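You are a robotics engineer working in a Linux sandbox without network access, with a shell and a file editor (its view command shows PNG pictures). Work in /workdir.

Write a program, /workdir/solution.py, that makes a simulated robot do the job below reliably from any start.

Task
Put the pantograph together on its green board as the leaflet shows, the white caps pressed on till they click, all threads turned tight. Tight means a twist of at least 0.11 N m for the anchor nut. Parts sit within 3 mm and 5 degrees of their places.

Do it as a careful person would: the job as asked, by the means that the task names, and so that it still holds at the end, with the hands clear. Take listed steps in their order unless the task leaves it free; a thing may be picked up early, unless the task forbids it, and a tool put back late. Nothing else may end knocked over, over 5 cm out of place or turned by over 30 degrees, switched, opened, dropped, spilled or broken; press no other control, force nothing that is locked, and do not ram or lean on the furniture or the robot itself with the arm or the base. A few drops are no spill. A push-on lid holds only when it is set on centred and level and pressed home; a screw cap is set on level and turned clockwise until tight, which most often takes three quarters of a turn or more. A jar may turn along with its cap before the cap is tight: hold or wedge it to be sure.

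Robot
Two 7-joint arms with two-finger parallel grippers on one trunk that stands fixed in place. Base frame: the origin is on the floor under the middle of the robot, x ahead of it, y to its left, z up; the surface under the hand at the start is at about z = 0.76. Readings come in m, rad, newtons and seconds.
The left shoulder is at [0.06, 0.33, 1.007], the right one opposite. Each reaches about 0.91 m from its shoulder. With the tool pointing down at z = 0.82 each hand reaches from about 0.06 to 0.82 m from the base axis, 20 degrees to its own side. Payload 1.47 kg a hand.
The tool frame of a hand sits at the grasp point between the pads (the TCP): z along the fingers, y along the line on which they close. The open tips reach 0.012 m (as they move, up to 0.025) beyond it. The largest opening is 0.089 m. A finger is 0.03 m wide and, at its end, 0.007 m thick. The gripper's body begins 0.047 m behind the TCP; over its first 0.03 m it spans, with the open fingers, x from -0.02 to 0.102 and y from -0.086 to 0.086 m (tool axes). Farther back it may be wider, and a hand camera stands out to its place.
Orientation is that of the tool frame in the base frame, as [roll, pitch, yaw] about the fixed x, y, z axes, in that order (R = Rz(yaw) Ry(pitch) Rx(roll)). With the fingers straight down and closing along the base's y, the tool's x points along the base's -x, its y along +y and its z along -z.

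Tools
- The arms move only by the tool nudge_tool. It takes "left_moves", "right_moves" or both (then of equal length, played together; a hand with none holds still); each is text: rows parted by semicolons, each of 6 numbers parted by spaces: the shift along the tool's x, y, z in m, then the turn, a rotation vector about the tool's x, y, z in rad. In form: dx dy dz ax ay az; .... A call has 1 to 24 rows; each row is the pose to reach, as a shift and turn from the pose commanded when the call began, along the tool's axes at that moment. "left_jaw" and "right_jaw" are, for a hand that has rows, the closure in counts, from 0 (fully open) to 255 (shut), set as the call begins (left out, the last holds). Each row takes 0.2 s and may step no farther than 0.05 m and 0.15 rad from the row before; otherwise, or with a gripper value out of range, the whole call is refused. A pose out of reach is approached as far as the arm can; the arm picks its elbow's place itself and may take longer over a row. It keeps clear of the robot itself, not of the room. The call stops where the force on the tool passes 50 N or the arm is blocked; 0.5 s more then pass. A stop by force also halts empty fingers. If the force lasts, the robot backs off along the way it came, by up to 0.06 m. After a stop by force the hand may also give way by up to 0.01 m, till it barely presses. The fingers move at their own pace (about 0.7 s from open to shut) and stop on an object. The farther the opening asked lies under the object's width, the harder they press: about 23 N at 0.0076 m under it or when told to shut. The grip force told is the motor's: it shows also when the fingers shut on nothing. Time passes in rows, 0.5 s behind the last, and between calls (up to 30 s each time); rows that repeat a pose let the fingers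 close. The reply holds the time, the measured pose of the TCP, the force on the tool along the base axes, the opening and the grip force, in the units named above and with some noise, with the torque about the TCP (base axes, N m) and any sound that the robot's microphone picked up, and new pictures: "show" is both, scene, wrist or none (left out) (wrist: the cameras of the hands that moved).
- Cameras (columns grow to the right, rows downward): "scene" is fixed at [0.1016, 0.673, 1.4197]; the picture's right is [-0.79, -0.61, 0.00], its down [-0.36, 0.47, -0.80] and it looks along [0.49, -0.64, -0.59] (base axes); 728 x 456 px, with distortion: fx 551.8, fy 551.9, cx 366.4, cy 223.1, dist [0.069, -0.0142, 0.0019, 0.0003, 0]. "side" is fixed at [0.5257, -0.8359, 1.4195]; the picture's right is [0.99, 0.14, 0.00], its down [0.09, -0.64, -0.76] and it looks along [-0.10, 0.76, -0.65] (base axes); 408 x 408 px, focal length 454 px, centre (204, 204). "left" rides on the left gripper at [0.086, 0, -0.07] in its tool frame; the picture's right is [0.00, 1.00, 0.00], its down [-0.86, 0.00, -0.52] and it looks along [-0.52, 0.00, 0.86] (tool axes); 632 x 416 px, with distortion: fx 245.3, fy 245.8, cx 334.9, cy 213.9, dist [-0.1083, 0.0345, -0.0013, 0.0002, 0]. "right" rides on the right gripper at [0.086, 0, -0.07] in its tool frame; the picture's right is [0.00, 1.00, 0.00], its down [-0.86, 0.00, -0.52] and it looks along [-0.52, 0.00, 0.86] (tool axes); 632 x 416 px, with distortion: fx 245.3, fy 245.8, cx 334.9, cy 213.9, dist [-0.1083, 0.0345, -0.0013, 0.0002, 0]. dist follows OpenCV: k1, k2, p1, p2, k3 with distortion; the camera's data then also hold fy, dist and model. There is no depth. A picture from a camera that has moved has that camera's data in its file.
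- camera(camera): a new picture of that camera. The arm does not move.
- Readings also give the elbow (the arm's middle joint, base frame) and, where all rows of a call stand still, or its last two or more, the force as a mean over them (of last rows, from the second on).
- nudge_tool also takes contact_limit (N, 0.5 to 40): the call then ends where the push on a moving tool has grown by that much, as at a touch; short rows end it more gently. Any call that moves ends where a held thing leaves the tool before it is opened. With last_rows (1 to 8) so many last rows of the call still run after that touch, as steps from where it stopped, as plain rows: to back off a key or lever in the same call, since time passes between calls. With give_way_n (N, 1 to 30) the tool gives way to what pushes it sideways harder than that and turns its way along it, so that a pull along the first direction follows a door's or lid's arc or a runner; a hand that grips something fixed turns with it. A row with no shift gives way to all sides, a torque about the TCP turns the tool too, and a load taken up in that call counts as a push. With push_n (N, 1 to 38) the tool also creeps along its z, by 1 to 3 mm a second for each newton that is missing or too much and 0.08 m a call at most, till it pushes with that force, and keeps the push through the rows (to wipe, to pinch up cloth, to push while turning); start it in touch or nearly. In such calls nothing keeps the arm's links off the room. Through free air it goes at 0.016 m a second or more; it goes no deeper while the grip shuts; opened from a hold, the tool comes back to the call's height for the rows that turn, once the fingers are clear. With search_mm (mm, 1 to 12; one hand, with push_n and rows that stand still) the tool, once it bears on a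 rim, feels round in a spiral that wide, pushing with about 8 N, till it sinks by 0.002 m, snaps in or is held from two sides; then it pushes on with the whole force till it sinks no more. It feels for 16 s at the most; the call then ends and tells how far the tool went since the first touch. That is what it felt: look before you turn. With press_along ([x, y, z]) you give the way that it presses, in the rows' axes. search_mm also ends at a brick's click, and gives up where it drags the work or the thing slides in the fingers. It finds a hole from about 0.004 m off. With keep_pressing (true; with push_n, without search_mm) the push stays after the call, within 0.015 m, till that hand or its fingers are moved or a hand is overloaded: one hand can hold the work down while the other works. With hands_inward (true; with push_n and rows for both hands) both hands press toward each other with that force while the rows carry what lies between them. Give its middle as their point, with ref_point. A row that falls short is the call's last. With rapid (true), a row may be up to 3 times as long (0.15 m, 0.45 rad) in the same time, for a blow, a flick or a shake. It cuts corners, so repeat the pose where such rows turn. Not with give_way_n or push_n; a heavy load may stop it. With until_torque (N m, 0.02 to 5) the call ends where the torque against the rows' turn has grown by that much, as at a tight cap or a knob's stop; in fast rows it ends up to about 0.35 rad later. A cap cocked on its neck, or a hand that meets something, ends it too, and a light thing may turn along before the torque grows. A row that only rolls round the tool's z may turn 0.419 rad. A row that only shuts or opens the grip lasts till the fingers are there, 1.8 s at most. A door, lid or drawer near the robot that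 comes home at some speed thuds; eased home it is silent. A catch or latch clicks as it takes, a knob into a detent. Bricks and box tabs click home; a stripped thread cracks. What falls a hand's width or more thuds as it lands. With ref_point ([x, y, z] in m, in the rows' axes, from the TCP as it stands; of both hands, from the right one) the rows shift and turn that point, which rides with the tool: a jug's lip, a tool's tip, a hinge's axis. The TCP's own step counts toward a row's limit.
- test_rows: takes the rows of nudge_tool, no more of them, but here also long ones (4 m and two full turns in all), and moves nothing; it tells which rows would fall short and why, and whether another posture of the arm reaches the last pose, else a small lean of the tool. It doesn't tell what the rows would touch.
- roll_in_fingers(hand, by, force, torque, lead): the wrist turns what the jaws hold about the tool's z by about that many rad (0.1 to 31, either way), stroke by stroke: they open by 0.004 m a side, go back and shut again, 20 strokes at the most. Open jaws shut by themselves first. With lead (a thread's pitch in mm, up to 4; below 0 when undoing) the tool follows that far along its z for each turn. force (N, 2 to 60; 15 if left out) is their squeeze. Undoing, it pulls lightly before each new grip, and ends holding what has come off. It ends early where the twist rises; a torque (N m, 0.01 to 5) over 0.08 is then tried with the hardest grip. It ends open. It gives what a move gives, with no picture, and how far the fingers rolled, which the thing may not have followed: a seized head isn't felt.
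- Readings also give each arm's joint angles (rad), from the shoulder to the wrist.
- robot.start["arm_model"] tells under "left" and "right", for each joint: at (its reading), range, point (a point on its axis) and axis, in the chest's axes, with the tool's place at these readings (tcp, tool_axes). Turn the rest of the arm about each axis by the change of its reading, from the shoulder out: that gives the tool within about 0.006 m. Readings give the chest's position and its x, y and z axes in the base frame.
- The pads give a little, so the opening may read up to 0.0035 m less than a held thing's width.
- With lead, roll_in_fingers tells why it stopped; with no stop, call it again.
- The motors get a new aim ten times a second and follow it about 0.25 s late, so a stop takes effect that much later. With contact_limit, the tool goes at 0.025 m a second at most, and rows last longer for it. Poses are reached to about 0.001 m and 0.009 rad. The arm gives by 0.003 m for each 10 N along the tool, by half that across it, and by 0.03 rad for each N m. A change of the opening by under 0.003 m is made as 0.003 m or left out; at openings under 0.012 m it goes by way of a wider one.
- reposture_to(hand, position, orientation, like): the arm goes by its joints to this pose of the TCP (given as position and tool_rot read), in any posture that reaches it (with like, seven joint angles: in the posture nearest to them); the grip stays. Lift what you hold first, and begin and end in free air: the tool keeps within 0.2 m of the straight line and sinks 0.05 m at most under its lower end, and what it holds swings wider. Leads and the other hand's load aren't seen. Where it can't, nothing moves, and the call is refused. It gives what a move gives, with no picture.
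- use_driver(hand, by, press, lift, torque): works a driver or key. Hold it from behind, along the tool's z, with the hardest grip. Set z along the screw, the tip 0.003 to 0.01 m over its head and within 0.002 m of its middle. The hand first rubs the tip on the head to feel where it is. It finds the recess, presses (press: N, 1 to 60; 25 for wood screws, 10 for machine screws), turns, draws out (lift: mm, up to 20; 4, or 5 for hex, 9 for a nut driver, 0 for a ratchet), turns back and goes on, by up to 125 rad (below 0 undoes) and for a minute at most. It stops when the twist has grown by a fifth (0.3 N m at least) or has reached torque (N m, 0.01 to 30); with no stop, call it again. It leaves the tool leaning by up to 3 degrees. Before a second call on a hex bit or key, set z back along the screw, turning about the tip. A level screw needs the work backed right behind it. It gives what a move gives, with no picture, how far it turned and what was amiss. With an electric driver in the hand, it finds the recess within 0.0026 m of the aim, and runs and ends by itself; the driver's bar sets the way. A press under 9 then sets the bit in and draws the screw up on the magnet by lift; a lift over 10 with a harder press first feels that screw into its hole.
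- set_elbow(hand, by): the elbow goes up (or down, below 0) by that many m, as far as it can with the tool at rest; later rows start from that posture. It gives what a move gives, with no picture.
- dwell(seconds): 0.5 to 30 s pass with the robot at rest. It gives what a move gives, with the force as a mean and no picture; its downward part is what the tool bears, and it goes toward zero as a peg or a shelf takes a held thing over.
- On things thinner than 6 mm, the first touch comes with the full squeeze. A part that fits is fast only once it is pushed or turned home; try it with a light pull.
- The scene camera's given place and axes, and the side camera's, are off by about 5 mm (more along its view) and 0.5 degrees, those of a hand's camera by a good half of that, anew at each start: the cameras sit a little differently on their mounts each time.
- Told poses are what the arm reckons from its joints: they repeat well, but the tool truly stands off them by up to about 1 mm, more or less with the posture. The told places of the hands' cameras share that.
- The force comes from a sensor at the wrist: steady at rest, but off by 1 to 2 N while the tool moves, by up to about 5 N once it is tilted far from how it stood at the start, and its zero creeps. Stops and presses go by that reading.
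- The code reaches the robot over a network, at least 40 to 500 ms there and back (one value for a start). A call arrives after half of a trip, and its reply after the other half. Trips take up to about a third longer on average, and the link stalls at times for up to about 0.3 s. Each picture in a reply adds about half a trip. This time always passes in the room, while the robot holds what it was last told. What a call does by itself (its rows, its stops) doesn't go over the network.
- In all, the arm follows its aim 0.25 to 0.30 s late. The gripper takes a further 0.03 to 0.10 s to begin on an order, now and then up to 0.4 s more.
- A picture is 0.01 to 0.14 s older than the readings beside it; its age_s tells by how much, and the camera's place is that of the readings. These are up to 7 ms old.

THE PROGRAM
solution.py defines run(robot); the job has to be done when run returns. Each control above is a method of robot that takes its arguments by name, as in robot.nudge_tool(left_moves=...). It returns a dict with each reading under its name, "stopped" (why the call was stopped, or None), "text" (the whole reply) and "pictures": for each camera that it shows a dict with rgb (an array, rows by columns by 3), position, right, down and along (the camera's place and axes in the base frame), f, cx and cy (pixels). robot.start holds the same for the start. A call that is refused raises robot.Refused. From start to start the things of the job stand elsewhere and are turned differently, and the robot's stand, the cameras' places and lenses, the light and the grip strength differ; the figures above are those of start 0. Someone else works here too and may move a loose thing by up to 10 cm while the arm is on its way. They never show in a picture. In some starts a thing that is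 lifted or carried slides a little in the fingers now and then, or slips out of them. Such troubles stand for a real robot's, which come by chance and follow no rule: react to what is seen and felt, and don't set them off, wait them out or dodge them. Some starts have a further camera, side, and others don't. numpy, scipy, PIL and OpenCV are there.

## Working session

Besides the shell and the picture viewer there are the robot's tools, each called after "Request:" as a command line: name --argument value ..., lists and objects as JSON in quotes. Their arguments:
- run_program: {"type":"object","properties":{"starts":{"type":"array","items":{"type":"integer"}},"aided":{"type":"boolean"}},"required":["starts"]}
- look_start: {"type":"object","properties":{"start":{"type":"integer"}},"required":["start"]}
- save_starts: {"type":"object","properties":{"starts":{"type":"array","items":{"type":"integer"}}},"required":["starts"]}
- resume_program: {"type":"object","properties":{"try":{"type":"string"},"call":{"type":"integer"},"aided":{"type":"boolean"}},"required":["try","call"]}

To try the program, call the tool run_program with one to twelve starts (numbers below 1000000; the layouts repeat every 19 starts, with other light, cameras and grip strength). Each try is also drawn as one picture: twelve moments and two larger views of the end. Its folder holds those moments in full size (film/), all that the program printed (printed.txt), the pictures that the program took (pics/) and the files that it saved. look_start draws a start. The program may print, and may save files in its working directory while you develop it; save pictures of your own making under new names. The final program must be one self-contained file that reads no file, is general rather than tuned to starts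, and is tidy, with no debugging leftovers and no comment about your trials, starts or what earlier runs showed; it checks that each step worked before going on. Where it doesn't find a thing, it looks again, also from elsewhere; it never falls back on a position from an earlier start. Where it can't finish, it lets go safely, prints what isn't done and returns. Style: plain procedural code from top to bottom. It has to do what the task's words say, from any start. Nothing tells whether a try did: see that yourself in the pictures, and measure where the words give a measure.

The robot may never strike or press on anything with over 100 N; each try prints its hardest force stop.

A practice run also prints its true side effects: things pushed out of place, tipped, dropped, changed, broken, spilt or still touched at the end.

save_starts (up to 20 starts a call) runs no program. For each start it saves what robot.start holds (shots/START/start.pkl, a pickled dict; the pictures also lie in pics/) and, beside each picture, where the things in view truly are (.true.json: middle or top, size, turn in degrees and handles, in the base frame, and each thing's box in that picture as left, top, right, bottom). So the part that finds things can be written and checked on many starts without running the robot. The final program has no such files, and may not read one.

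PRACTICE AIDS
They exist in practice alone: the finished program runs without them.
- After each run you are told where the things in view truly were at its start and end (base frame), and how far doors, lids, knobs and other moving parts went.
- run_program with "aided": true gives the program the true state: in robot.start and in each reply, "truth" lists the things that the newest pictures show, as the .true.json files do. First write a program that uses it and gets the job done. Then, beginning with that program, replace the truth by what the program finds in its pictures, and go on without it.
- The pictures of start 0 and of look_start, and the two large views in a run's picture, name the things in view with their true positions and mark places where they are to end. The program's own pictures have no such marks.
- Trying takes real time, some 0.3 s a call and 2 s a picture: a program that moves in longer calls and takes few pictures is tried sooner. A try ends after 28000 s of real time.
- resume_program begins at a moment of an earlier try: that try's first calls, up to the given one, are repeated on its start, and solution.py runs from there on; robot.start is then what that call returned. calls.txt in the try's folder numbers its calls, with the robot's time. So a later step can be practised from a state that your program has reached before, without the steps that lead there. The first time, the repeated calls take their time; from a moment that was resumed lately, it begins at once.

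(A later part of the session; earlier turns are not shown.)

```bash
cd /workdir; cat src/65_survey.py src/70_plan.py
```

```text
# ---------------------------------------------------------------- looking round

def begin(robot):
    start = robot.start
    STATE.clear()
    STATE.update(robot=robot, reply=start, working="left", held=None, done=[], loose=[], shunned=[], phantoms=[],
                 cleats=[], clicked=False, surveys=-1, aim={}, tare={}, arm={}, mount={}, tint={})
    for hand in HANDS:
        STATE["arm"][hand] = read_arm(start, hand)
        STATE["mount"][hand] = np.zeros(6)
        forget_aim(hand)
        tare(hand)


def find_board():
    """A rough pose of the board from the first pictures, or else from the hands held over the table."""
    views = [make_view(picture, name if name in HANDS else None)
             for name, picture in STATE["reply"]["pictures"].items()]
    try:
        spot_board(views)
    except Setback:
        for hand, side in zip(HANDS, (1, -1)):
            move(hand, np.array([0.45, 0.2 * side, 1.05]), tool_axes(0, 0.5))
            views.append(look(hand))
        spot_board(views)
    STATE["home"] = STATE["board"][0]
    STATE["table"] = np.full((2 * MAP_HALF / CELL).round().astype(int), TABLE_Z, np.float32)


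def calibrate(hand):
    """Measure how the camera sits on the hand, from views of the board all round."""
    for _ in range(3):
        origin = STATE["board"][0]
        heading = outward(hand, origin)
        near = origin - flat(heading) * max(0.04, length((origin - shoulder(hand))[:2]) - 0.6)
        views = []
        STATE["mount"][hand] = np.zeros(6)
        for roll, lean, ahead, aside, height in ((-2.2, 0.0, 0, 0.1, 0.15), (-1.5, 0.25, 0, -0.08, 0.11),
                                                 (-0.7, 0.1, -0.03, 0.1, 0.13), (0.0, 0.45, -0.02, -0.1, 0.09),
                                                 (0.0, 0.15, -0.02, 0, 0.2), (0.7, 0.3, -0.03, 0.08, 0.11),
                                                 (1.5, 0.0, 0, -0.1, 0.1), (2.2, 0.2, 0, 0.08, 0.14)):
            place = near + [0, aside, height] + ahead * flat(heading)
            views.append(look_from(hand, place, tool_axes(heading, lean) @ turn(UP * roll), FULL_OPENING))
        spot_board(views)
        orient_board(views)
        share, _ = fit_board(views, (12, 9, 6, 4, 3, 2, 2), mount=True)
        note('calibrated', hand, share, STATE["mount"][hand] * 1000, STATE["board"][0])  #D
        if share > 0.72:
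            return measure_tint(views)
    raise Setback(f"the {hand} camera does not agree with the board")


def sweep(hand, shift):
    """Views from above of this hand's half of the table."""
    side, views = (1 if hand == "left" else -1), []
    for ahead, aside, height, roll in ((-0.08, 0.07, 0.22, 0.0), (0.07, 0.07, 0.22, 0.0), (0.1, 0.23, 0.2, -0.3),
                                       (0.01, 0.2, 0.27, 0.2), (-0.1, 0.23, 0.21, 0.0), (-0.1, 0.38, 0.21, 0.5),
                                       (0.0, 0.34, 0.26, -0.2), (0.1, 0.37, 0.2, 0.3)):
        eye = STATE["home"] + [ahead, aside * side, height - BOARD_THICK] + shift
        inward = flat(outward(hand, eye)) * np.sign(0.53 - length(eye - shoulder(hand)))
        for away, lean in product(np.arange(0, 0.15, 0.02), (0.45, 0.25, 0.65, 0.05)):
            axes = tool_axes(outward(hand, eye) + roll, lean)
            place = eye + away * inward - axes @ CAMERA_AT
            if strain(hand, place, axes) < 1:
                views.append(look_from(hand, place, axes, FULL_OPENING))
                break
    return views


def is_taken(point):
    """Whether a post of the board or a part that is already fitted stands here."""
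    names = [*POSTS] + [name for step in STATE["done"] for name in STEPS[step][1]]
    return any(length((on_board(point) - SPOTS[name])[:2]) < 13 * MM for name in names)


def merit(part):
    """A part's score, less for each time that a close look found no such part there."""
    return part["score"] - 0.3 * sum(kind == part["kind"] and length(middle - part["pose"][0]) < 8 * MM
                                     for kind, middle in STATE["phantoms"])


def still_wanted(kind):
    return sum(STEPS[step][0] == kind for step in STEPS if step not in STATE["done"])


def best_of(parts):
    """As many distinct parts of each kind as the job still wants, the surest first."""
    chosen = []
    for part in sorted(parts, key=merit, reverse=True):
        if (part["score"] > 0.72 and sum(other["kind"] == part["kind"] for other in chosen) < still_wanted(part["kind"])
                and all(length(other["pose"][0] - part["pose"][0]) > 12 * MM for other in chosen)):
            chosen.append(part)
    return chosen


def spot_small_parts(views, colour, arms, clutter):
    """Most parts stand upright. Only while some are missing are the other patches tried in every pose."""
    blobs = [(middle, views[hand]) for hand, side in zip(HANDS, (1, -1))
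             for middle in spot_blobs(views[hand], colour, STATE["home"] + [0, 0.25 * side, 0], [0.24, 0.28])
             if not is_taken(middle) and not clutter[cells(middle)]]
    parts = [identify(colour, *blob, 1) for blob in blobs]
    wanted = sum(still_wanted(kind) for kind in SHAPES if body_colour(kind) == colour)
    on_arm = [any(covers(arm["kind"], arm["pose"], middle, 4 * MM) for arm in arms) for middle, _ in blobs]
    for index in sorted(range(len(blobs)), key=lambda index: on_arm[index] - merit(parts[index])):
        if sum(merit(part) > 0.9 for part in best_of(parts)) == wanted:
            break
        if merit(parts[index]) < 0.9:
            parts.append(identify(colour, *blobs[index], 8))
    note('  blobs', colour, len(blobs), len(parts) - len(blobs), sorted([p["score"] for p in parts if p["kind"]])[::-1][:wanted + 4])  #D
    return parts


def survey():
    """Find the board, the loose parts and all that stands in the way; each time from other places."""
    STATE["surveys"], STATE["views"] = STATE["surveys"] + 1, []
    shift = (0.025 * flat(2.4 * STATE["surveys"]) - [0.02, 0, 0]) * (STATE["surveys"] > 0)
    order = sorted(HANDS, key=lambda hand: hand != STATE["working"])
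    views = {hand: sweep(hand, shift) for hand in order}
    every = views["left"] + views["right"]
    spot_board(every)
    orient_board(every)
    share, _ = fit_board(views[order[1]], (10, 7, 5, 3, 2))
    note('survey board', share, STATE["board"][0])  #D
    if share < 0.45:
        raise Setback("the board is not where the views put it")
    arms = spot_arms(every, STATE["home"], [0.26, 0.52])
    ground, things = map_ground(every)
    small = [spot_small_parts(views, colour, arms, wider_than(things, WIDE)) for colour in ("grey", "red", "yellow")]
    STATE["loose"] = best_of(sum(small, arms))
    note('  found', [[part["kind"], part["pose"][0], part["score"], int(np.degrees(tilt_of(part["pose"])))] for part in STATE["loose"]])  #D
    STATE["table"], STATE["views"] = map_table(every, ground, things), every
    for view in every:
        view.pop("edges", None)
    keep('survey', dict(loose=list(STATE["loose"]), table=STATE["table"], board=STATE["board"]))  #D


def close_look(hand, target, roll, nearest):
    """A view of a target from as near as the hand can safely get, or None. The roll tells from which side."""
    wide = relief()[-1]
    points = np.concatenate(hand_points(0.04))
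    for distance, lean, dip in product(nearest + np.arange(0, 0.13, 0.02), (0, 0.2, 0.4, 0.6, -0.2), (0.3, 0)):
        axes = tool_axes(outward(hand, target), lean) @ turn(UP * roll)
        dipped = axes @ turn([0, -dip, 0])
        place = target - distance * axes @ CAMERA_AXES[2] - dipped @ CAMERA_AT
        if (lift_needed(np.maximum(wide, OVER_PARTS), place[None], dipped[None], points)[0] < -9 * MM
                and strain(hand, place, dipped) < 1 and not is_shunned(hand, place[None], dipped[None])[0]):
            return look_from(hand, place, dipped, 0.04)
    return None


def close_views(target, rolls, nearest, hand=None):
    hand = hand or min(HANDS, key=lambda hand: length(target - shoulder(hand)) - 0.05 * (hand == STATE["working"]))
    if reading(hand, "joint angles")[6] * STATE["arm"][hand]["axes"][0][2] < 0:
        rolls = rolls[::-1]
    views = [view for roll in rolls if (view := close_look(hand, target, roll, nearest))]
    if len(views) < 2:
        raise Setback("there is no way to look closely at a part")
    return views


def at_rest(kind, pose, views):
    """A small part that is nearly upright or level is taken to be exactly so, on the surface that it is near."""
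    quarters = round(tilt_of(pose) / (np.pi / 2))
    if abs(tilt_of(pose) - quarters * np.pi / 2) > 0.12 or (quarters == 1 and kind not in ("holder", "cap", "ring")):
        return pose
    frame = turn(UP * bearing(pose[1][:, 2])) @ turn([0, quarters * np.pi / 2, 0])
    origin, frame = fit_pose(kind, (pose[0], frame), views, [2 * MM] * 3 + [1e-5, 1e-5, 0.05])[0]
    gap = min(LEVELS - origin[2] + depth_below(kind, frame[:, 2]), key=abs)
    note('   level', gap * 1000)  #D
    return origin + UP * gap * (abs(gap) < 2 * MM), frame


def inspect(part):
    """Take a part's pose afresh from close by, and with it what stands round it."""
    kind, middle = part["kind"], part["pose"][0]
    if kind in ARM_HALF:
        views = close_views(middle, (-1.3, 0, 1.3), 0.17)
        pose, score = settle_arm(kind, part["pose"], views)
        sure = score > 0.5
    else:
        views = close_views(middle, np.linspace(-1.6, 1.6, 5 if kind == "holder" else 3), 0.09)
        found = identify(body_colour(kind), middle, views, 8)
        score, sure = found["score"], found["kind"] == kind and found["score"] > 0.72
        pose = right_way_round(kind, found["pose"], views) if sure else None
    note('inspect', kind, score, sure and pose[0], sure and np.degrees(tilt_of(pose)), [length(v["place"] - middle) for v in views])  #D
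    if not sure:
        STATE["phantoms"].append((kind, middle))
        raise Setback(f"a {kind} is not where it was seen")
    part["pose"] = pose if kind in ARM_HALF else at_rest(kind, pose, views)
    if kind in SHAPES:
        views = STATE["views"] + views
        closer = map_table(views, *map_ground(views))
        STATE["table"] = np.where(STATE["table"] > LEVELS[2], np.minimum(closer, STATE["table"]), STATE["table"])
# ---------------------------------------------------------------- choosing a grip

SLACK = 9 * MM
HOVER = 0.04
SPINS = np.array([turn(UP * angle) for angle in np.arange(24) * np.pi / 12])
HALF_TURN = SPINS[[0, 12]]
ASIDE = np.array([0, -5, 5, -9.5, 9.5]) * MM
# How far above its seat the fingers may have to leave a part, which then drops in.
DROP = {"holder": 8 * MM, "ring": 3 * MM}


def on_edge(kind, pose):
    return kind in ARM_HALF and abs(pose[1][2, 1]) > abs(pose[1][2, 2])


def lies_askew(part):
    """Whether an arm is on its edge, or a small part not upright. The holder can't stand at all."""
    kind, pose = part["kind"], part["pose"]
    return on_edge(kind, pose) if kind in ARM_HALF else kind == "holder" or tilt_of(pose) > 0.01


def grip_frames(kind, pose):
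    """The frames of a part along whose y the fingers can close."""
    if kind in ARM_HALF:
        x = pose[1][:, 0]
        return turn(UP * bearing(x)) @ turn([0, -np.arcsin(x[2]), 0]) @ HALF_TURN
    return turn(UP * bearing(pose[1][:, 2])) @ turn([0, tilt_of(pose), 0]) @ SPINS


@lru_cache
def holds(kind, width):
    """The ways to hold a part, as its pose in the tool frame, the firmest first."""
    is_arm = kind in ARM_HALF
    half = ARM_HALF[kind][2 - (width < 0.01)] if is_arm else SHAPES[kind][0][1]
    reach = ARM_HALF[kind][0] if is_arm else 0
    ways = []
    for lean, aside, depth, along in product(np.radians(np.arange(-180, 180, 5)), ASIDE,
                                             np.array([5.5, 4.5, 3, 2, 1, 0, -1]) * MM,
                                             np.array([0, -30, 30, -55, 55, -80, 80]) * MM):
        if abs(along) > 0.75 * reach or (is_arm and (aside or abs(lean) > 0.7)):
            continue
        # Towards its ends an arm lies on cleats, which the fingers must stay above.
        if abs(along) > 0.3 * reach and depth + 0.015 * abs(np.sin(lean)) > half:
            continue
        axes, middle = tool_axes(0, lean).T, np.array([aside, 0, tip_reach(width) - depth])
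        line = middle + np.linspace(-half, half, 20)[:, None] * axes[:, 2]
        covered = np.mean((np.abs(line[:, 0]) < 0.0145) & (line[:, 2] < tip_reach(width) - 0.5 * MM))
        if covered >= 0.4:
            cost = 1.2 * (1 - covered) + 10 * abs(aside) + 5 * abs(along) + 25 * (5.5 * MM - depth)
            ways.append((cost, (middle - along * axes[:, 0], axes)))
    return sorted(ways, key=lambda way: way[0])


def grips(part, manner):
    """The width at which a part is gripped, and the holds. The nut must be held "straight" to be turned.
    A lying part can also be taken by its "faces", above any pin that sticks out of them."""
    kind = part["kind"]
    if manner == "faces":
        (_, half, radius), pin = SHAPES[kind][0], SHAPES[kind][1:, 2].max(initial=-4 * MM)
        return 2 * half, [(50 * (over - pin) + 10 * abs(aside),
                           (np.array([aside, 0, tip_reach(2 * half) + over]), turn([side * np.pi / 2, 0, 0])))
                          for over in np.arange(pin + MM, radius - 3 * MM, 2 * MM) for aside in ASIDE for side in (1, -1)]
    width = 2 * (ARM_HALF[kind][1 + on_edge(kind, part["pose"])] if kind in ARM_HALF else SHAPES[kind][0][2])
    return width, [(cost, hold) for cost, hold in holds(kind, width)
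                   if manner != "straight" or (hold[0][0] == 0 and hold[1][2, 2] < -0.9999)]


def is_shunned(hand, places, axes):
    """Which of these tool poses are like one where this hand has been hindered before."""
    shunned = np.zeros(len(places), bool)
    for who, place, frame in STATE["shunned"]:
        shunned |= (who == hand) & (length((places - place)[:, :2]) < 0.02) & ((axes * frame).sum((1, 2)) > 2.85)
    return shunned


def best_stance(hand, choices, hold, width, maps, bound):
    """Of several poses of a part, the one where the hand holds it most at ease and with the most room.
    Returns its cost, the part's pose and the tool's, or None if there is none under the bound."""
    origins, frames, costs, drop = choices
    axes = frames @ hold[1].T
    places = origins - axes @ hold[0]
    lean = np.arccos(np.clip(-axes[:, 2, 2], -1, 1))
    stretch = length(places + UP * HOVER - 0.25 * axes[:, :, 2] - shoulder(hand))
    roll = wrap(bearing(cross(axes[:, :, 1], -UP)) - outward(hand, places))
    costs = (costs + 1.2 * lean ** 2 + 0.5 * np.abs(axes[:, 2, 1]) + 0.03 * roll ** 2
             + 8 * np.maximum(stretch - 0.69, 0) + is_shunned(hand, places, axes))
    apart = length((places - parking(OTHER[hand]))[:, :2])
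    keep = np.flatnonzero((lean < 1.06) & (stretch < 0.735) & (apart > 0.24) & (costs < bound))
    fingers, body = hand_points(width, width + SLACK)
    # The fingers do without their margin only where nothing else will do.
    needed = lift_needed(maps[:4], places[keep], axes[keep], fingers) + 0.7 * MM
    lift = np.maximum(np.where(needed[1] > drop, needed[0], needed[1]), 0)
    costs = costs[keep] + 50 * lift + [0, 1.5, 0.3, 0.1] @ (needed > lift)
    keep, lift, costs = keep[lift <= drop], lift[lift <= drop], costs[lift <= drop]
    places, axes = places[keep] + UP * lift[:, None], axes[keep]
    costs += [99, 0, 2, 0.4] @ (lift_needed(maps[1:], places, axes, body) > [[-2 * MM], [0], [-5 * MM], [-10 * MM]])
    best = None
    for index in np.argsort(costs)[:8]:
        if costs[index] < bound and (high := strain(hand, places[index] + UP * 0.05, axes[index])) < 1:
            worst = max(high, strain(hand, places[index], axes[index]))
            if worst < 1 and costs[index] + 0.5 * worst < bound:
                bound = costs[index] + 0.5 * worst
                best = bound, (origins[keep[index]], frames[keep[index]]), (places[index], axes[index])
    return best


def plan_carry(part, starts, ends, hands, bound, manner=None):
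    """The best way for one of these hands to take a part from one of the starts to one of the ends, or None."""
    (width, ways), maps, best = grips(part, manner), relief(without=part), None
    for (cost, hold), hand in product(ways, hands):
        tilts = [-(choices[1][:, 2] @ hold[1][2]).min() for choices in (starts, ends)]
        if min(tilts) < 0.48 or cost + 1.2 * sum(np.arccos(np.minimum(tilts, 1)) ** 2) > bound:
            continue
        start = best_stance(hand, starts, hold, width, maps, bound - cost)
        end = start and best_stance(hand, ends, hold, width, maps, bound - cost - start[0])
        if end:
            bound = cost + start[0] + end[0]
            best = {"hand": hand, "part": part, "hold": hold, "width": width, "start": start[1], "end": end[1],
                    "end tool": end[2], "drop": compose(end[2], hold)[0][2] - end[1][0][2], "cost": bound}
    return best


def choices_of(poses, drop=0.0):
    """Entries of an origin, a frame and a cost as three arrays, and how far over them the part may be let go."""
    return *map(np.array, zip(*poses)), drop


def as_it_lies(part):
    return choices_of((part["pose"][0], frame, 0) for frame in grip_frames(part["kind"], part["pose"]))


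def on_its_seat(step):
    kind, (origin, frame) = STEPS[step][0], seat(step)
    return choices_of(((origin, way, 0) for way in (frame @ HALF_TURN if kind in ARM_HALF else SPINS)),
                      DROP.get(kind, 0.5 * MM))


def manner_for(kind):
    return "straight" if kind == "nut" else None


def plan_fitting(step, part, bound):
    """A way to take a part straight to its seat. One that lies askew is better stood up first, if it can stand."""
    if lies_askew(part) and part["kind"] != "holder":
        return None
    return plan_carry(part, as_it_lies(part), on_its_seat(step), HANDS, bound, manner_for(part["kind"]))


def free_spots(step, part, hands, count):
    """A few poses on the mats and the board with room for this part, near it and in these hands' reach.
    An arm needs only its middle borne."""
    kind, heights = part["kind"], relief(without=part)[0]
    stamp(heights, STEPS[step][0], seat(step))
    grid = plane_grid(STATE["home"], MAP_HALF - 1e-6, 0, CELL)
    for name in RECESSES:
        heights[length((grid - board_point(SPOTS[name]))[..., :2]) < RECESS_RADIUS] += MM
    spots = []
    for level in LEVELS[1:]:
        borne, room = (ndimage.distance_transform_edt(free) * CELL
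                       for free in (np.abs(heights - level) < 0.3 * MM, heights < level + 0.3 * MM))
        points = (grid + UP * level)[::2, ::2][borne[::2, ::2] > 5 * MM]
        for spin in turn(UP * bearing(STATE["board"][1][:, 0])) @ SPINS[:12 if kind in ARM_HALF else 1]:
            if kind in ARM_HALF:
                line = points[:, None] + np.linspace(-1, 1, 21)[:, None] * (ARM_HALF[kind][0] - 0.008) * spin[:, 0]
                clear = np.minimum(room[cells(line)].min(1) - 0.008, borne[cells(line[:, 6:-6])].min(1))
            else:
                clear = borne[cells(points)] - (0.018 if kind == "holder" else SHAPES[kind][0][2])
            costs = 25 * np.maximum(0.024 - clear, 0) + 0.5 * length(points - part["pose"][0]) + 99 * (clear < 4 * MM)
            for hand in hands:
                costs += 6 * np.maximum(np.abs(length((points - shoulder(hand))[:, :2]) - 0.51) - 0.14, 0)
            for _ in range(count if len(points) else 0):
                index = costs.argmin()
                spots.append((costs[index], points[index], spin))
                costs[length(points - points[index]) < 0.035] = np.inf
    return sorted(spots, key=lambda spot: spot[0])[:count]


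def nearer_hand(point):
    return min(HANDS, key=lambda hand: length(point - shoulder(hand)))


def put_aside(step, part, hands, tilts, count):
    """Poses in which to leave a part on some free spots, at each of these tilts."""
    kind, poses = part["kind"], []
    for (cost, point, spin), tilt in product(free_spots(step, part, hands, count), {*tilts, *np.negative(tilts)}):
        if kind in ARM_HALF:
            height = ARM_HALF[kind][1 if tilt else 2]
            poses += [(point + UP * height, frame, cost) for frame in spin @ HALF_TURN @ turn([tilt, 0, 0])]
        else:
            poses += [(point + UP * depth_below(kind, frame[:, 2]), frame, cost + abs(tilt) - min(tilts))
                      for frame in SPINS[::1 + (len(tilts) > 1)] @ turn([0, tilt, 0])]
    return choices_of(poses, 9 * MM)


def stood_up(step, part, hands):
    """A part that is let go a little tilted rights itself, and so does an arm that was on its edge."""
    kind = part["kind"]
    tilts = [0.5 * lies_askew(part)] if kind in ARM_HALF else [0, 0.26] if kind == "nut" else [0, 0.26, 0.44]
    return put_aside(step, part, hands, tilts, 3)


def plan_laying_ready(step, part, hand):
    """A way to leave a part where this hand can go on with it. If it lies askew, that hand will lean far
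    over as it takes it, so it must then also have room for that and point the right way."""
    kind, askew = part["kind"], lies_askew(part)
    rests = put_aside(step, part, {hand, nearer_hand(part["pose"][0])}, [np.pi / 2 * askew], 7)
    goal, manner = on_its_seat("holder" if kind == "holder" else step), manner_for(kind)
    if askew and kind != "holder":
        goal, manner = stood_up(step, part, {hand}), None
    for _ in range(3):
        later = plan_carry(part, (*rests[:3], 0), goal, [hand], 6, manner)
        if not later:
            break
        origin, frame = later["start"]
        ends = choices_of(((origin, way, later["cost"]) for way in frame @ (HALF_TURN if kind in ARM_HALF else SPINS)), rests[3])
        for first in (None, "faces")[:1 + askew]:
            if plan := plan_carry(part, as_it_lies(part), ends, HANDS, 12, first):
                return plan
        rests[2][length(rests[0] - origin) < 0.02] += 99
    return None


def plan_set_down(step, part):
    """A way to stand a part up or to clear it off this step's seat, or else to lay it ready."""
    kind, plans = part["kind"], []
    if kind != "holder" and (lies_askew(part) or kind != STEPS[step][0]):
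        for hand in HANDS:
            ends = stood_up(step, part, {hand, nearer_hand(seat(step)[0]) if kind == "nut" else hand})
            plans.append(plan_carry(part, as_it_lies(part), ends, [hand], 7))
    if not any(plan and plan["cost"] < 3.5 for plan in plans) and not on_edge(kind, part["pose"]):
        plans += [plan_laying_ready(step, part, hand) for hand in HANDS]
    return min(filter(None, plans), key=lambda plan: plan["cost"], default=None)
```

```bash
cd /workdir; cat src/80_handle.py src/90_run.py
```

```text
# ---------------------------------------------------------------- handling a part

# How far above its seat a part is clear of what it goes on, and how far above it is safely on.
LEAD = {"foot": 9, "tracer": 9, "long": 22, "short": 22, "cap": 12, "nut": 15, "holder": 21, "ring": 19}
ENGAGED = {"foot": 3.2, "tracer": 3.2, "long": 3, "short": 3, "cap": 4, "nut": 7.5, "holder": 3, "ring": 5}
# Where to try in turn until a part goes on: a spiral, longer along the camera's view, where sight is least sure.
NUDGES = flat(np.pi + 2.4 * (np.arange(16) - 1))[:, :2] * np.sqrt(np.arange(16))[:, None] * [0.6 * MM, 0.4 * MM] - [0.3 * MM, 0]
NUT_TORQUE = 0.18
NUT_PITCH_MM = 0.8


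def tool_of(view):
    return view["tool"], view["tool_axes"]


def centred(kind, grip):
    """The fingers close on a round part from both sides alike."""
    return grip if kind in ARM_HALF else (grip[0] * [1, 0, 1], grip[1])


def pick(plan):
    """Take a part as planned, after a last look, and note how it sits between the fingers."""
    hand, part, width = plan["hand"], plan["part"], plan["width"]
    kind, pose = part["kind"], part["pose"]
    place, axes = compose(plan["start"], invert(plan["hold"]))
    above = unit(UP - axes[2, 1] * axes[:, 1])
    view = look_from(hand, place + above * HOVER, axes, width + SLACK)
    tare(hand)
    spread = np.array([3 * MM, 3 * MM, 0.3 * MM, 0.002, 0.002, 0.05])
    seen, edges = fit_pose(kind, pose, [view], spread, reaches=(5, 4, 3, 2))
    note('hover', kind, (seen[0] - pose[0]) * 1000, edges)  #D
    if edges < 0.35 or length(seen[0] - pose[0]) > 4 * MM:
        raise Setback(f"a {kind} has moved")
    frame = turn(UP * turn_of(seen[1] @ pose[1].T)[2]) @ plan["start"][1]
    place, axes = compose((seen[0], frame), invert(plan["hold"]))
    if feel_down(hand, place, axes, 5, 5 * MM, above) and tool_pose(hand)[0][2] > place[2] + 1.5 * MM:
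        STATE["shunned"].append((hand, place, axes))
        raise Setback(f"something is in the way beside a {kind}")
    hold_still(hand, 6, width=0, show="wrist")
    if not closed_on(hand, width):
        STATE["shunned"].append((hand, place, axes))
        raise Setback(f"the fingers did not close on a {kind}")
    view = last_view(hand)
    # Between the dark fingers a black foot shows less well than it did from above.
    held, edges = (seen, edges) if kind == "foot" else fit_pose(kind, seen, [view], spread * [1, 1, 0.5, 1, 1, 1])
    grip = centred(kind, compose(invert(tool_of(view)), held))
    note('gripped', kind, (grip[0] - plan["hold"][0]) * 1000, edges, opening(hand) * 1000, reading(hand, "gripper_force"))  #D
    STATE["loose"] = [other for other in STATE["loose"] if other is not part]
    STATE["held"] = {"kind": kind, "width": width, "grip": grip, "taken at": (place, axes)}
    if kind in ARM_HALF:
        STATE["cleats"].append((kind, (pose[0] - UP * 5 * MM, pose[1])))
    rise(hand, HOVER)


def check_grip(view):
    """Follow a part that has slid in the fingers. One camera cannot tell how far off a small part is,
    so that is taken to be unchanged."""
    held = STATE["held"]
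    kind, grip = held["kind"], held["grip"]
    pose = compose(tool_of(view), grip)
    if kind in ARM_HALF:
        frame, spread = view["tool_axes"], [3 * MM, MM, 0.5 * MM, 0.005, 0.03, 0.02]
    else:
        ray, side = unit(pose[0] - view["place"]), view["tool_axes"][:, 1]
        frame, spread = np.c_[cross(side, ray), side, ray], [1.5 * MM, 0.3 * MM, 0.02 * MM, 0.001, 0.02, 0.001]
    pose, edges = fit_pose(kind, pose, [view], spread, frame, (5, 4, 3, 2))
    now = centred(kind, compose(invert(tool_of(view)), pose))
    note('   in hand', (now[0] - grip[0]) * 1000, turn_of(now[1] @ grip[1].T) * 1000, edges)  #D
    if edges > 0.35 and (kind in ARM_HALF or length(now[0] - grip[0]) > MM):
        held["grip"] = now


def release(hand):
    STATE["held"] = None
    hold_still(hand, 4, opening(hand) + SLACK + MM)
    rise(hand, 0.03)


def put_down(hand, place, axes):
    """Lower what is held until it touches, let go, and tell where it was left."""
    travel(hand, place + UP * HOVER, axes, settle=2)
    tare(hand)
    move(hand, place + UP * 0.012, step=6 * MM, contact_limit=5)
    feel_down(hand, place - UP * 2 * MM, axes, 3)
    pose = compose(tool_pose(hand), STATE["held"]["grip"])
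    release(hand)
    return pose


def over_seat(step, axes):
    """The tool's pose, with axes near these, that puts the held part on its seat."""
    (origin, frame), grip = seat(step), STATE["held"]["grip"]
    if STEPS[step][0] in ARM_HALF:
        axes = frame * np.sign((frame.T @ axes @ grip[1]).diagonal()) @ grip[1].T
    else:
        axes = turn(swing(axes @ grip[1][:, 2], UP)) @ axes
    return origin - axes @ grip[0], axes


def refit_board(views, reaches):
    before = STATE["board"]
    share, doubt = fit_board(views, reaches)
    note('   board', share, doubt * 1000, (STATE["board"][0] - before[0]) * 1000, turn_of(STATE["board"][1] @ before[1].T) * 1000)  #D
    if share < 0.45 or length(STATE["board"][0] - before[0]) > 6 * MM:
        STATE["board"] = before
        raise Setback("the board has moved")


def ease_in(hand, goal):
    """Push down lightly, giving way to the sides, for as long as the tool sinks. Tells its height then."""
    before = np.inf
    while goal < (height := tool_pose(hand)[0][2]) < before - 0.7 * MM:
        hold_still(hand, 10, push_n=3.5, give_way_n=1, press_along=list(-tool_pose(hand)[1][2]))
        note('   eased', (tool_pose(hand)[0][2] - goal) * 1000, reading(hand, "wrist_force") - STATE["tare"][hand])  #D
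        before = height
    return height


def put_on(step, plan):
    """Bring the held part over its seat by sight, and lower it until it is felt to be on."""
    hand, kind, axes = plan["hand"], STEPS[step][0], plan["end tool"][1]
    lead, engaged = UP * LEAD[kind] * MM, ENGAGED[kind] * MM + plan["drop"]
    place, axes = over_seat(step, axes)
    first = look_from(hand, place + lead + UP * 0.03, axes)
    refit_board([first], (8, 5, 3, 2))
    check_grip(first)
    for nudge in NUDGES:
        place, axes = over_seat(step, axes)
        move(hand, place + lead + UP * 2 * MM, axes, step=0.01, settle=3, show="wrist")
        tare(hand)
        view = last_view(hand)
        refit_board([first, view], (4, 3, 2))
        check_grip(view)
        place, axes = over_seat(step, axes)
        place = place + nudge @ [cross(axes[:, 1], -UP), axes[:, 1]]
        feel_down(hand, place - UP * 2 * MM, axes, 3)
        note('   touch', (tool_pose(hand)[0] - place) * 1000, reading(hand, "wrist_force") - STATE["tare"][hand])  #D
        if ease_in(hand, place[2] + min(engaged, 2 * MM + plan["drop"])) < place[2] + engaged:
            return
        rise(hand, place[2] + lead[2] + 8 * MM - tool_pose(hand)[0][2])
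    raise Setback(f"the {kind} would not go on")


def press(hand, force):
    """Press straight down where the hand is. The arm gives about its shoulder, so the aim swings that way."""
    place, axes = tool_pose(hand)
    reach = unit(place - shoulder(hand))
    above = unit(UP - reach[2] * reach)
    if not feel_down(hand, place - above * force * 1.1 * MM, axes, force, 1.25 * MM, above):
        move(hand, tool_pose(hand)[0], axes, step=5 * MM, contact_limit=force)
    note('   pressed', force, (tool_pose(hand)[0] - place) * 1000, int(STATE["clicked"]))  #D


def tighten(hand):
    """Turn the nut between the fingers until the twist has twice running risen to the torque."""
    firm = 0
    for _ in range(9):
        reply = STATE["robot"].roll_in_fingers(hand=hand, by=12, lead=NUT_PITCH_MM, torque=NUT_TORQUE)
        STATE["reply"] = reply
        forget_aim(hand)
        note('   rolled', reply["stopped"], [l for l in reply["text"].split("\n") if l.startswith(("fingers", "strokes", "heard"))], tool_pose(hand)[0] * 1000, reading(hand, "joint angles")[6])  #D
        firm = firm + 1 if "twist" in (reply["stopped"] or "") else 0
        if firm == 2:
            break
    rise(hand, 0.03)
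    return firm == 2


def fasten(step, plan, middle):
    """Tighten a nut, or press home a cap with the shut fingertips, that is on its pin. Tells whether it is fast."""
    hand, axes = plan["hand"], plan["end tool"][1]
    if STEPS[step][0] == "nut":
        place = middle - axes @ plan["hold"][0]
        travel(hand, place + UP * HOVER, axes, plan["width"] + SLACK, settle=2)
        return not feel_down(hand, place, axes, 5, step=5 * MM) and tighten(hand)
    corner = [-0.012 * np.clip(axes[2, 0] / 0.08, -1, 1), 0, tip_reach(0)]
    place = middle + UP * SHAPES["cap"][0][1] - axes @ corner
    travel(hand, place + UP * 0.012, axes, 0, settle=3)
    if feel_down(hand, place - UP * 4 * MM, axes, 3, step=MM):
        press(hand, 29)
    rise(hand, 0.03)
    return STATE["clicked"]


def fit_part(step, plan):
    """Take a part to its seat and fasten it. Tells whether it is fast."""
    hand, kind = plan["hand"], STEPS[step][0]
    pick(plan)
    STATE["clicked"] = False
    put_on(step, plan)
    STATE["held"] = None
    if kind == "nut":
        return tighten(hand)
    if kind == "cap":
        press(hand, 24)
    release(hand)
    return kind != "cap" or STATE["clicked"]


def look_at_seat(step, hand):
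    """The pose of this step's part, if it is on its spot, and whether it is right down on its seat."""
    kind = STEPS[step][0]
    STATE["done"].append(step)
    try:
        views = close_views(seat(step)[0], (-1.0, 0, 1.0), 0.15 if kind in ARM_HALF else 0.11, hand)
        refit_board(views, (5, 3, 2))
    finally:
        STATE["done"].pop()
    origin, frame = seat(step)
    floor = max(LEVELS[2], origin[2] - 8.5 * MM)
    fits = [fit_pose(kind, (origin + UP * lift * MM, frame), views, [2 * MM] * 3 + [0.05] * 3, floor=floor)
            for lift in range(0, 17 if kind == "holder" else 5, 4)]
    pose, edges = max(fits, key=lambda fit: fit[1])
    ends = np.array([[-1, 0, 0], [1, 0, 0]]) * (ARM_HOLES[kind][-1] if kind in ARM_HALF else 0)
    miss = pose[0] + ends @ pose[1].T - origin - ends @ frame.T
    inside = surface(kind)[::9] * 0.6 if kind in ARM_HALF else inner_points(kind)[0][0]
    colour = colour_votes(views, "grey" if kind == "ring" else COLOUR_OF[kind], pose[0] + inside @ pose[1].T).mean()
    note('check', step, miss * 1000, np.degrees(tilt_of(pose)), edges, colour)  #D
    if edges < 0.3 or colour < 0.45 or length(miss[:, :2]).max() > 2.8 * MM:
        return None, False
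    return pose, np.abs(miss[:, 2]).max() < (1.6 if kind in ("foot", "tracer") else 2.4) * MM and tilt_of(pose) < 0.13


def recover():
    """After a setback, put back what is still held, let go of anything else, and get the hand into free air."""
    hand = STATE["working"]
    if STATE["held"]:
        put_down(hand, *STATE["held"]["taken at"])
    elif reading(hand, "gripper_force") > 5:
        release(hand)
    rise(hand, max(0.85 - tool_pose(hand)[0][2], 0))


# ---------------------------------------------------------------- the job

def next_part(step):
    """The part to handle next, looked at from close by: one that lies on this step's seat, or else
    the surest of the kind that it wants."""
    kind, spots, _ = STEPS[step]
    if not any(part["kind"] == kind for part in STATE["loose"]):
        survey()
    line = board_point(np.linspace(SPOTS[spots[0]], SPOTS[spots[-1]], 30))
    parts = [part for part in STATE["loose"] if length((part["pose"][0] - line)[:, :2]).min() < 0.024]
    parts = parts or [part for part in STATE["loose"] if part["kind"] == kind]
    if not parts:
        raise Setback(f"no {kind} is in sight")
    part = max(parts, key=merit)
    inspect(part)
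    return part


def set_down(step, part):
    """Put a part down where and how it lies better for the job."""
    plan = plan_set_down(step, part)
    if not plan:
        STATE["phantoms"].append((part["kind"], part["pose"][0]))
        raise Setback(f"there is no way to take a {part['kind']} as it lies")
    note('SET DOWN', step, plan["hand"], plan["cost"], plan["hold"][0] * 1000, np.degrees(np.arcsin(plan["end tool"][1][2, 0])), plan["end"][0], np.degrees(tilt_of(plan["end"])), plan["drop"] * 1000)  #D
    pick(plan)
    pose = put_down(plan["hand"], *compose(plan["end"], invert(plan["hold"])))
    STATE["loose"].append({"kind": part["kind"], "pose": pose, "score": 9, "laid": True})


def carry_out(step):
    """Do one step of the leaflet, starting afresh after a setback. Tells whether it is done."""
    (kind, spots, _), fitting, fast, upset, in_doubt = STEPS[step], None, False, False, False
    for _ in range(16):
        try:
            if upset:
                recover()
                survey()
            if fitting and in_doubt:
                pose, seated = look_at_seat(step, fitting["hand"])
                if seated and (fast or kind not in ("cap", "nut")):
                    return True
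                if pose and kind in ("cap", "nut"):
                    upset, fast = False, fasten(step, fitting, pose[0])
                    continue
                if pose and spots == ["boss"]:
                    set_down(step, {"kind": kind, "pose": (pose[0], np.eye(3))})
                elif not upset:
                    survey()
            upset = fast = in_doubt = False
            part = next_part(step)
            plan = part["kind"] == kind and plan_fitting(step, part, 6 if part.get("laid") else 4)
            if plan:
                note('PLAN', step, plan["hand"], plan["cost"], plan["hold"][0] * 1000, np.degrees(np.arcsin(plan["end tool"][1][2, 0])), np.degrees(bearing(plan["end tool"][1][:, 0])), plan["drop"] * 1000, STATE["reply"]["time_s"])  #D
                fitting, in_doubt = plan, True
                fast = fit_part(step, plan)
            else:
                set_down(step, part)
        except (Setback, STATE["robot"].Refused) as setback:
            print(f"{step}: {setback}")
            upset = in_doubt = True
    return False


def run(robot):
    begin(robot)
    try:
        find_board()
        for hand in ("right", "left"):
            calibrate(hand)
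        for step in STEPS:
            if not carry_out(step):
                break
            STATE["done"].append(step)
    except (Setback, robot.Refused) as setback:
        print(setback)
    for action in (recover, lambda: park(STATE["working"])):
        try:
            action()
        except (Setback, robot.Refused) as setback:
            print(setback)
    left = [step for step in STEPS if step not in STATE["done"]]
    print(f"Not done: {', '.join(left)}." if left else "The pantograph is put together.")
```

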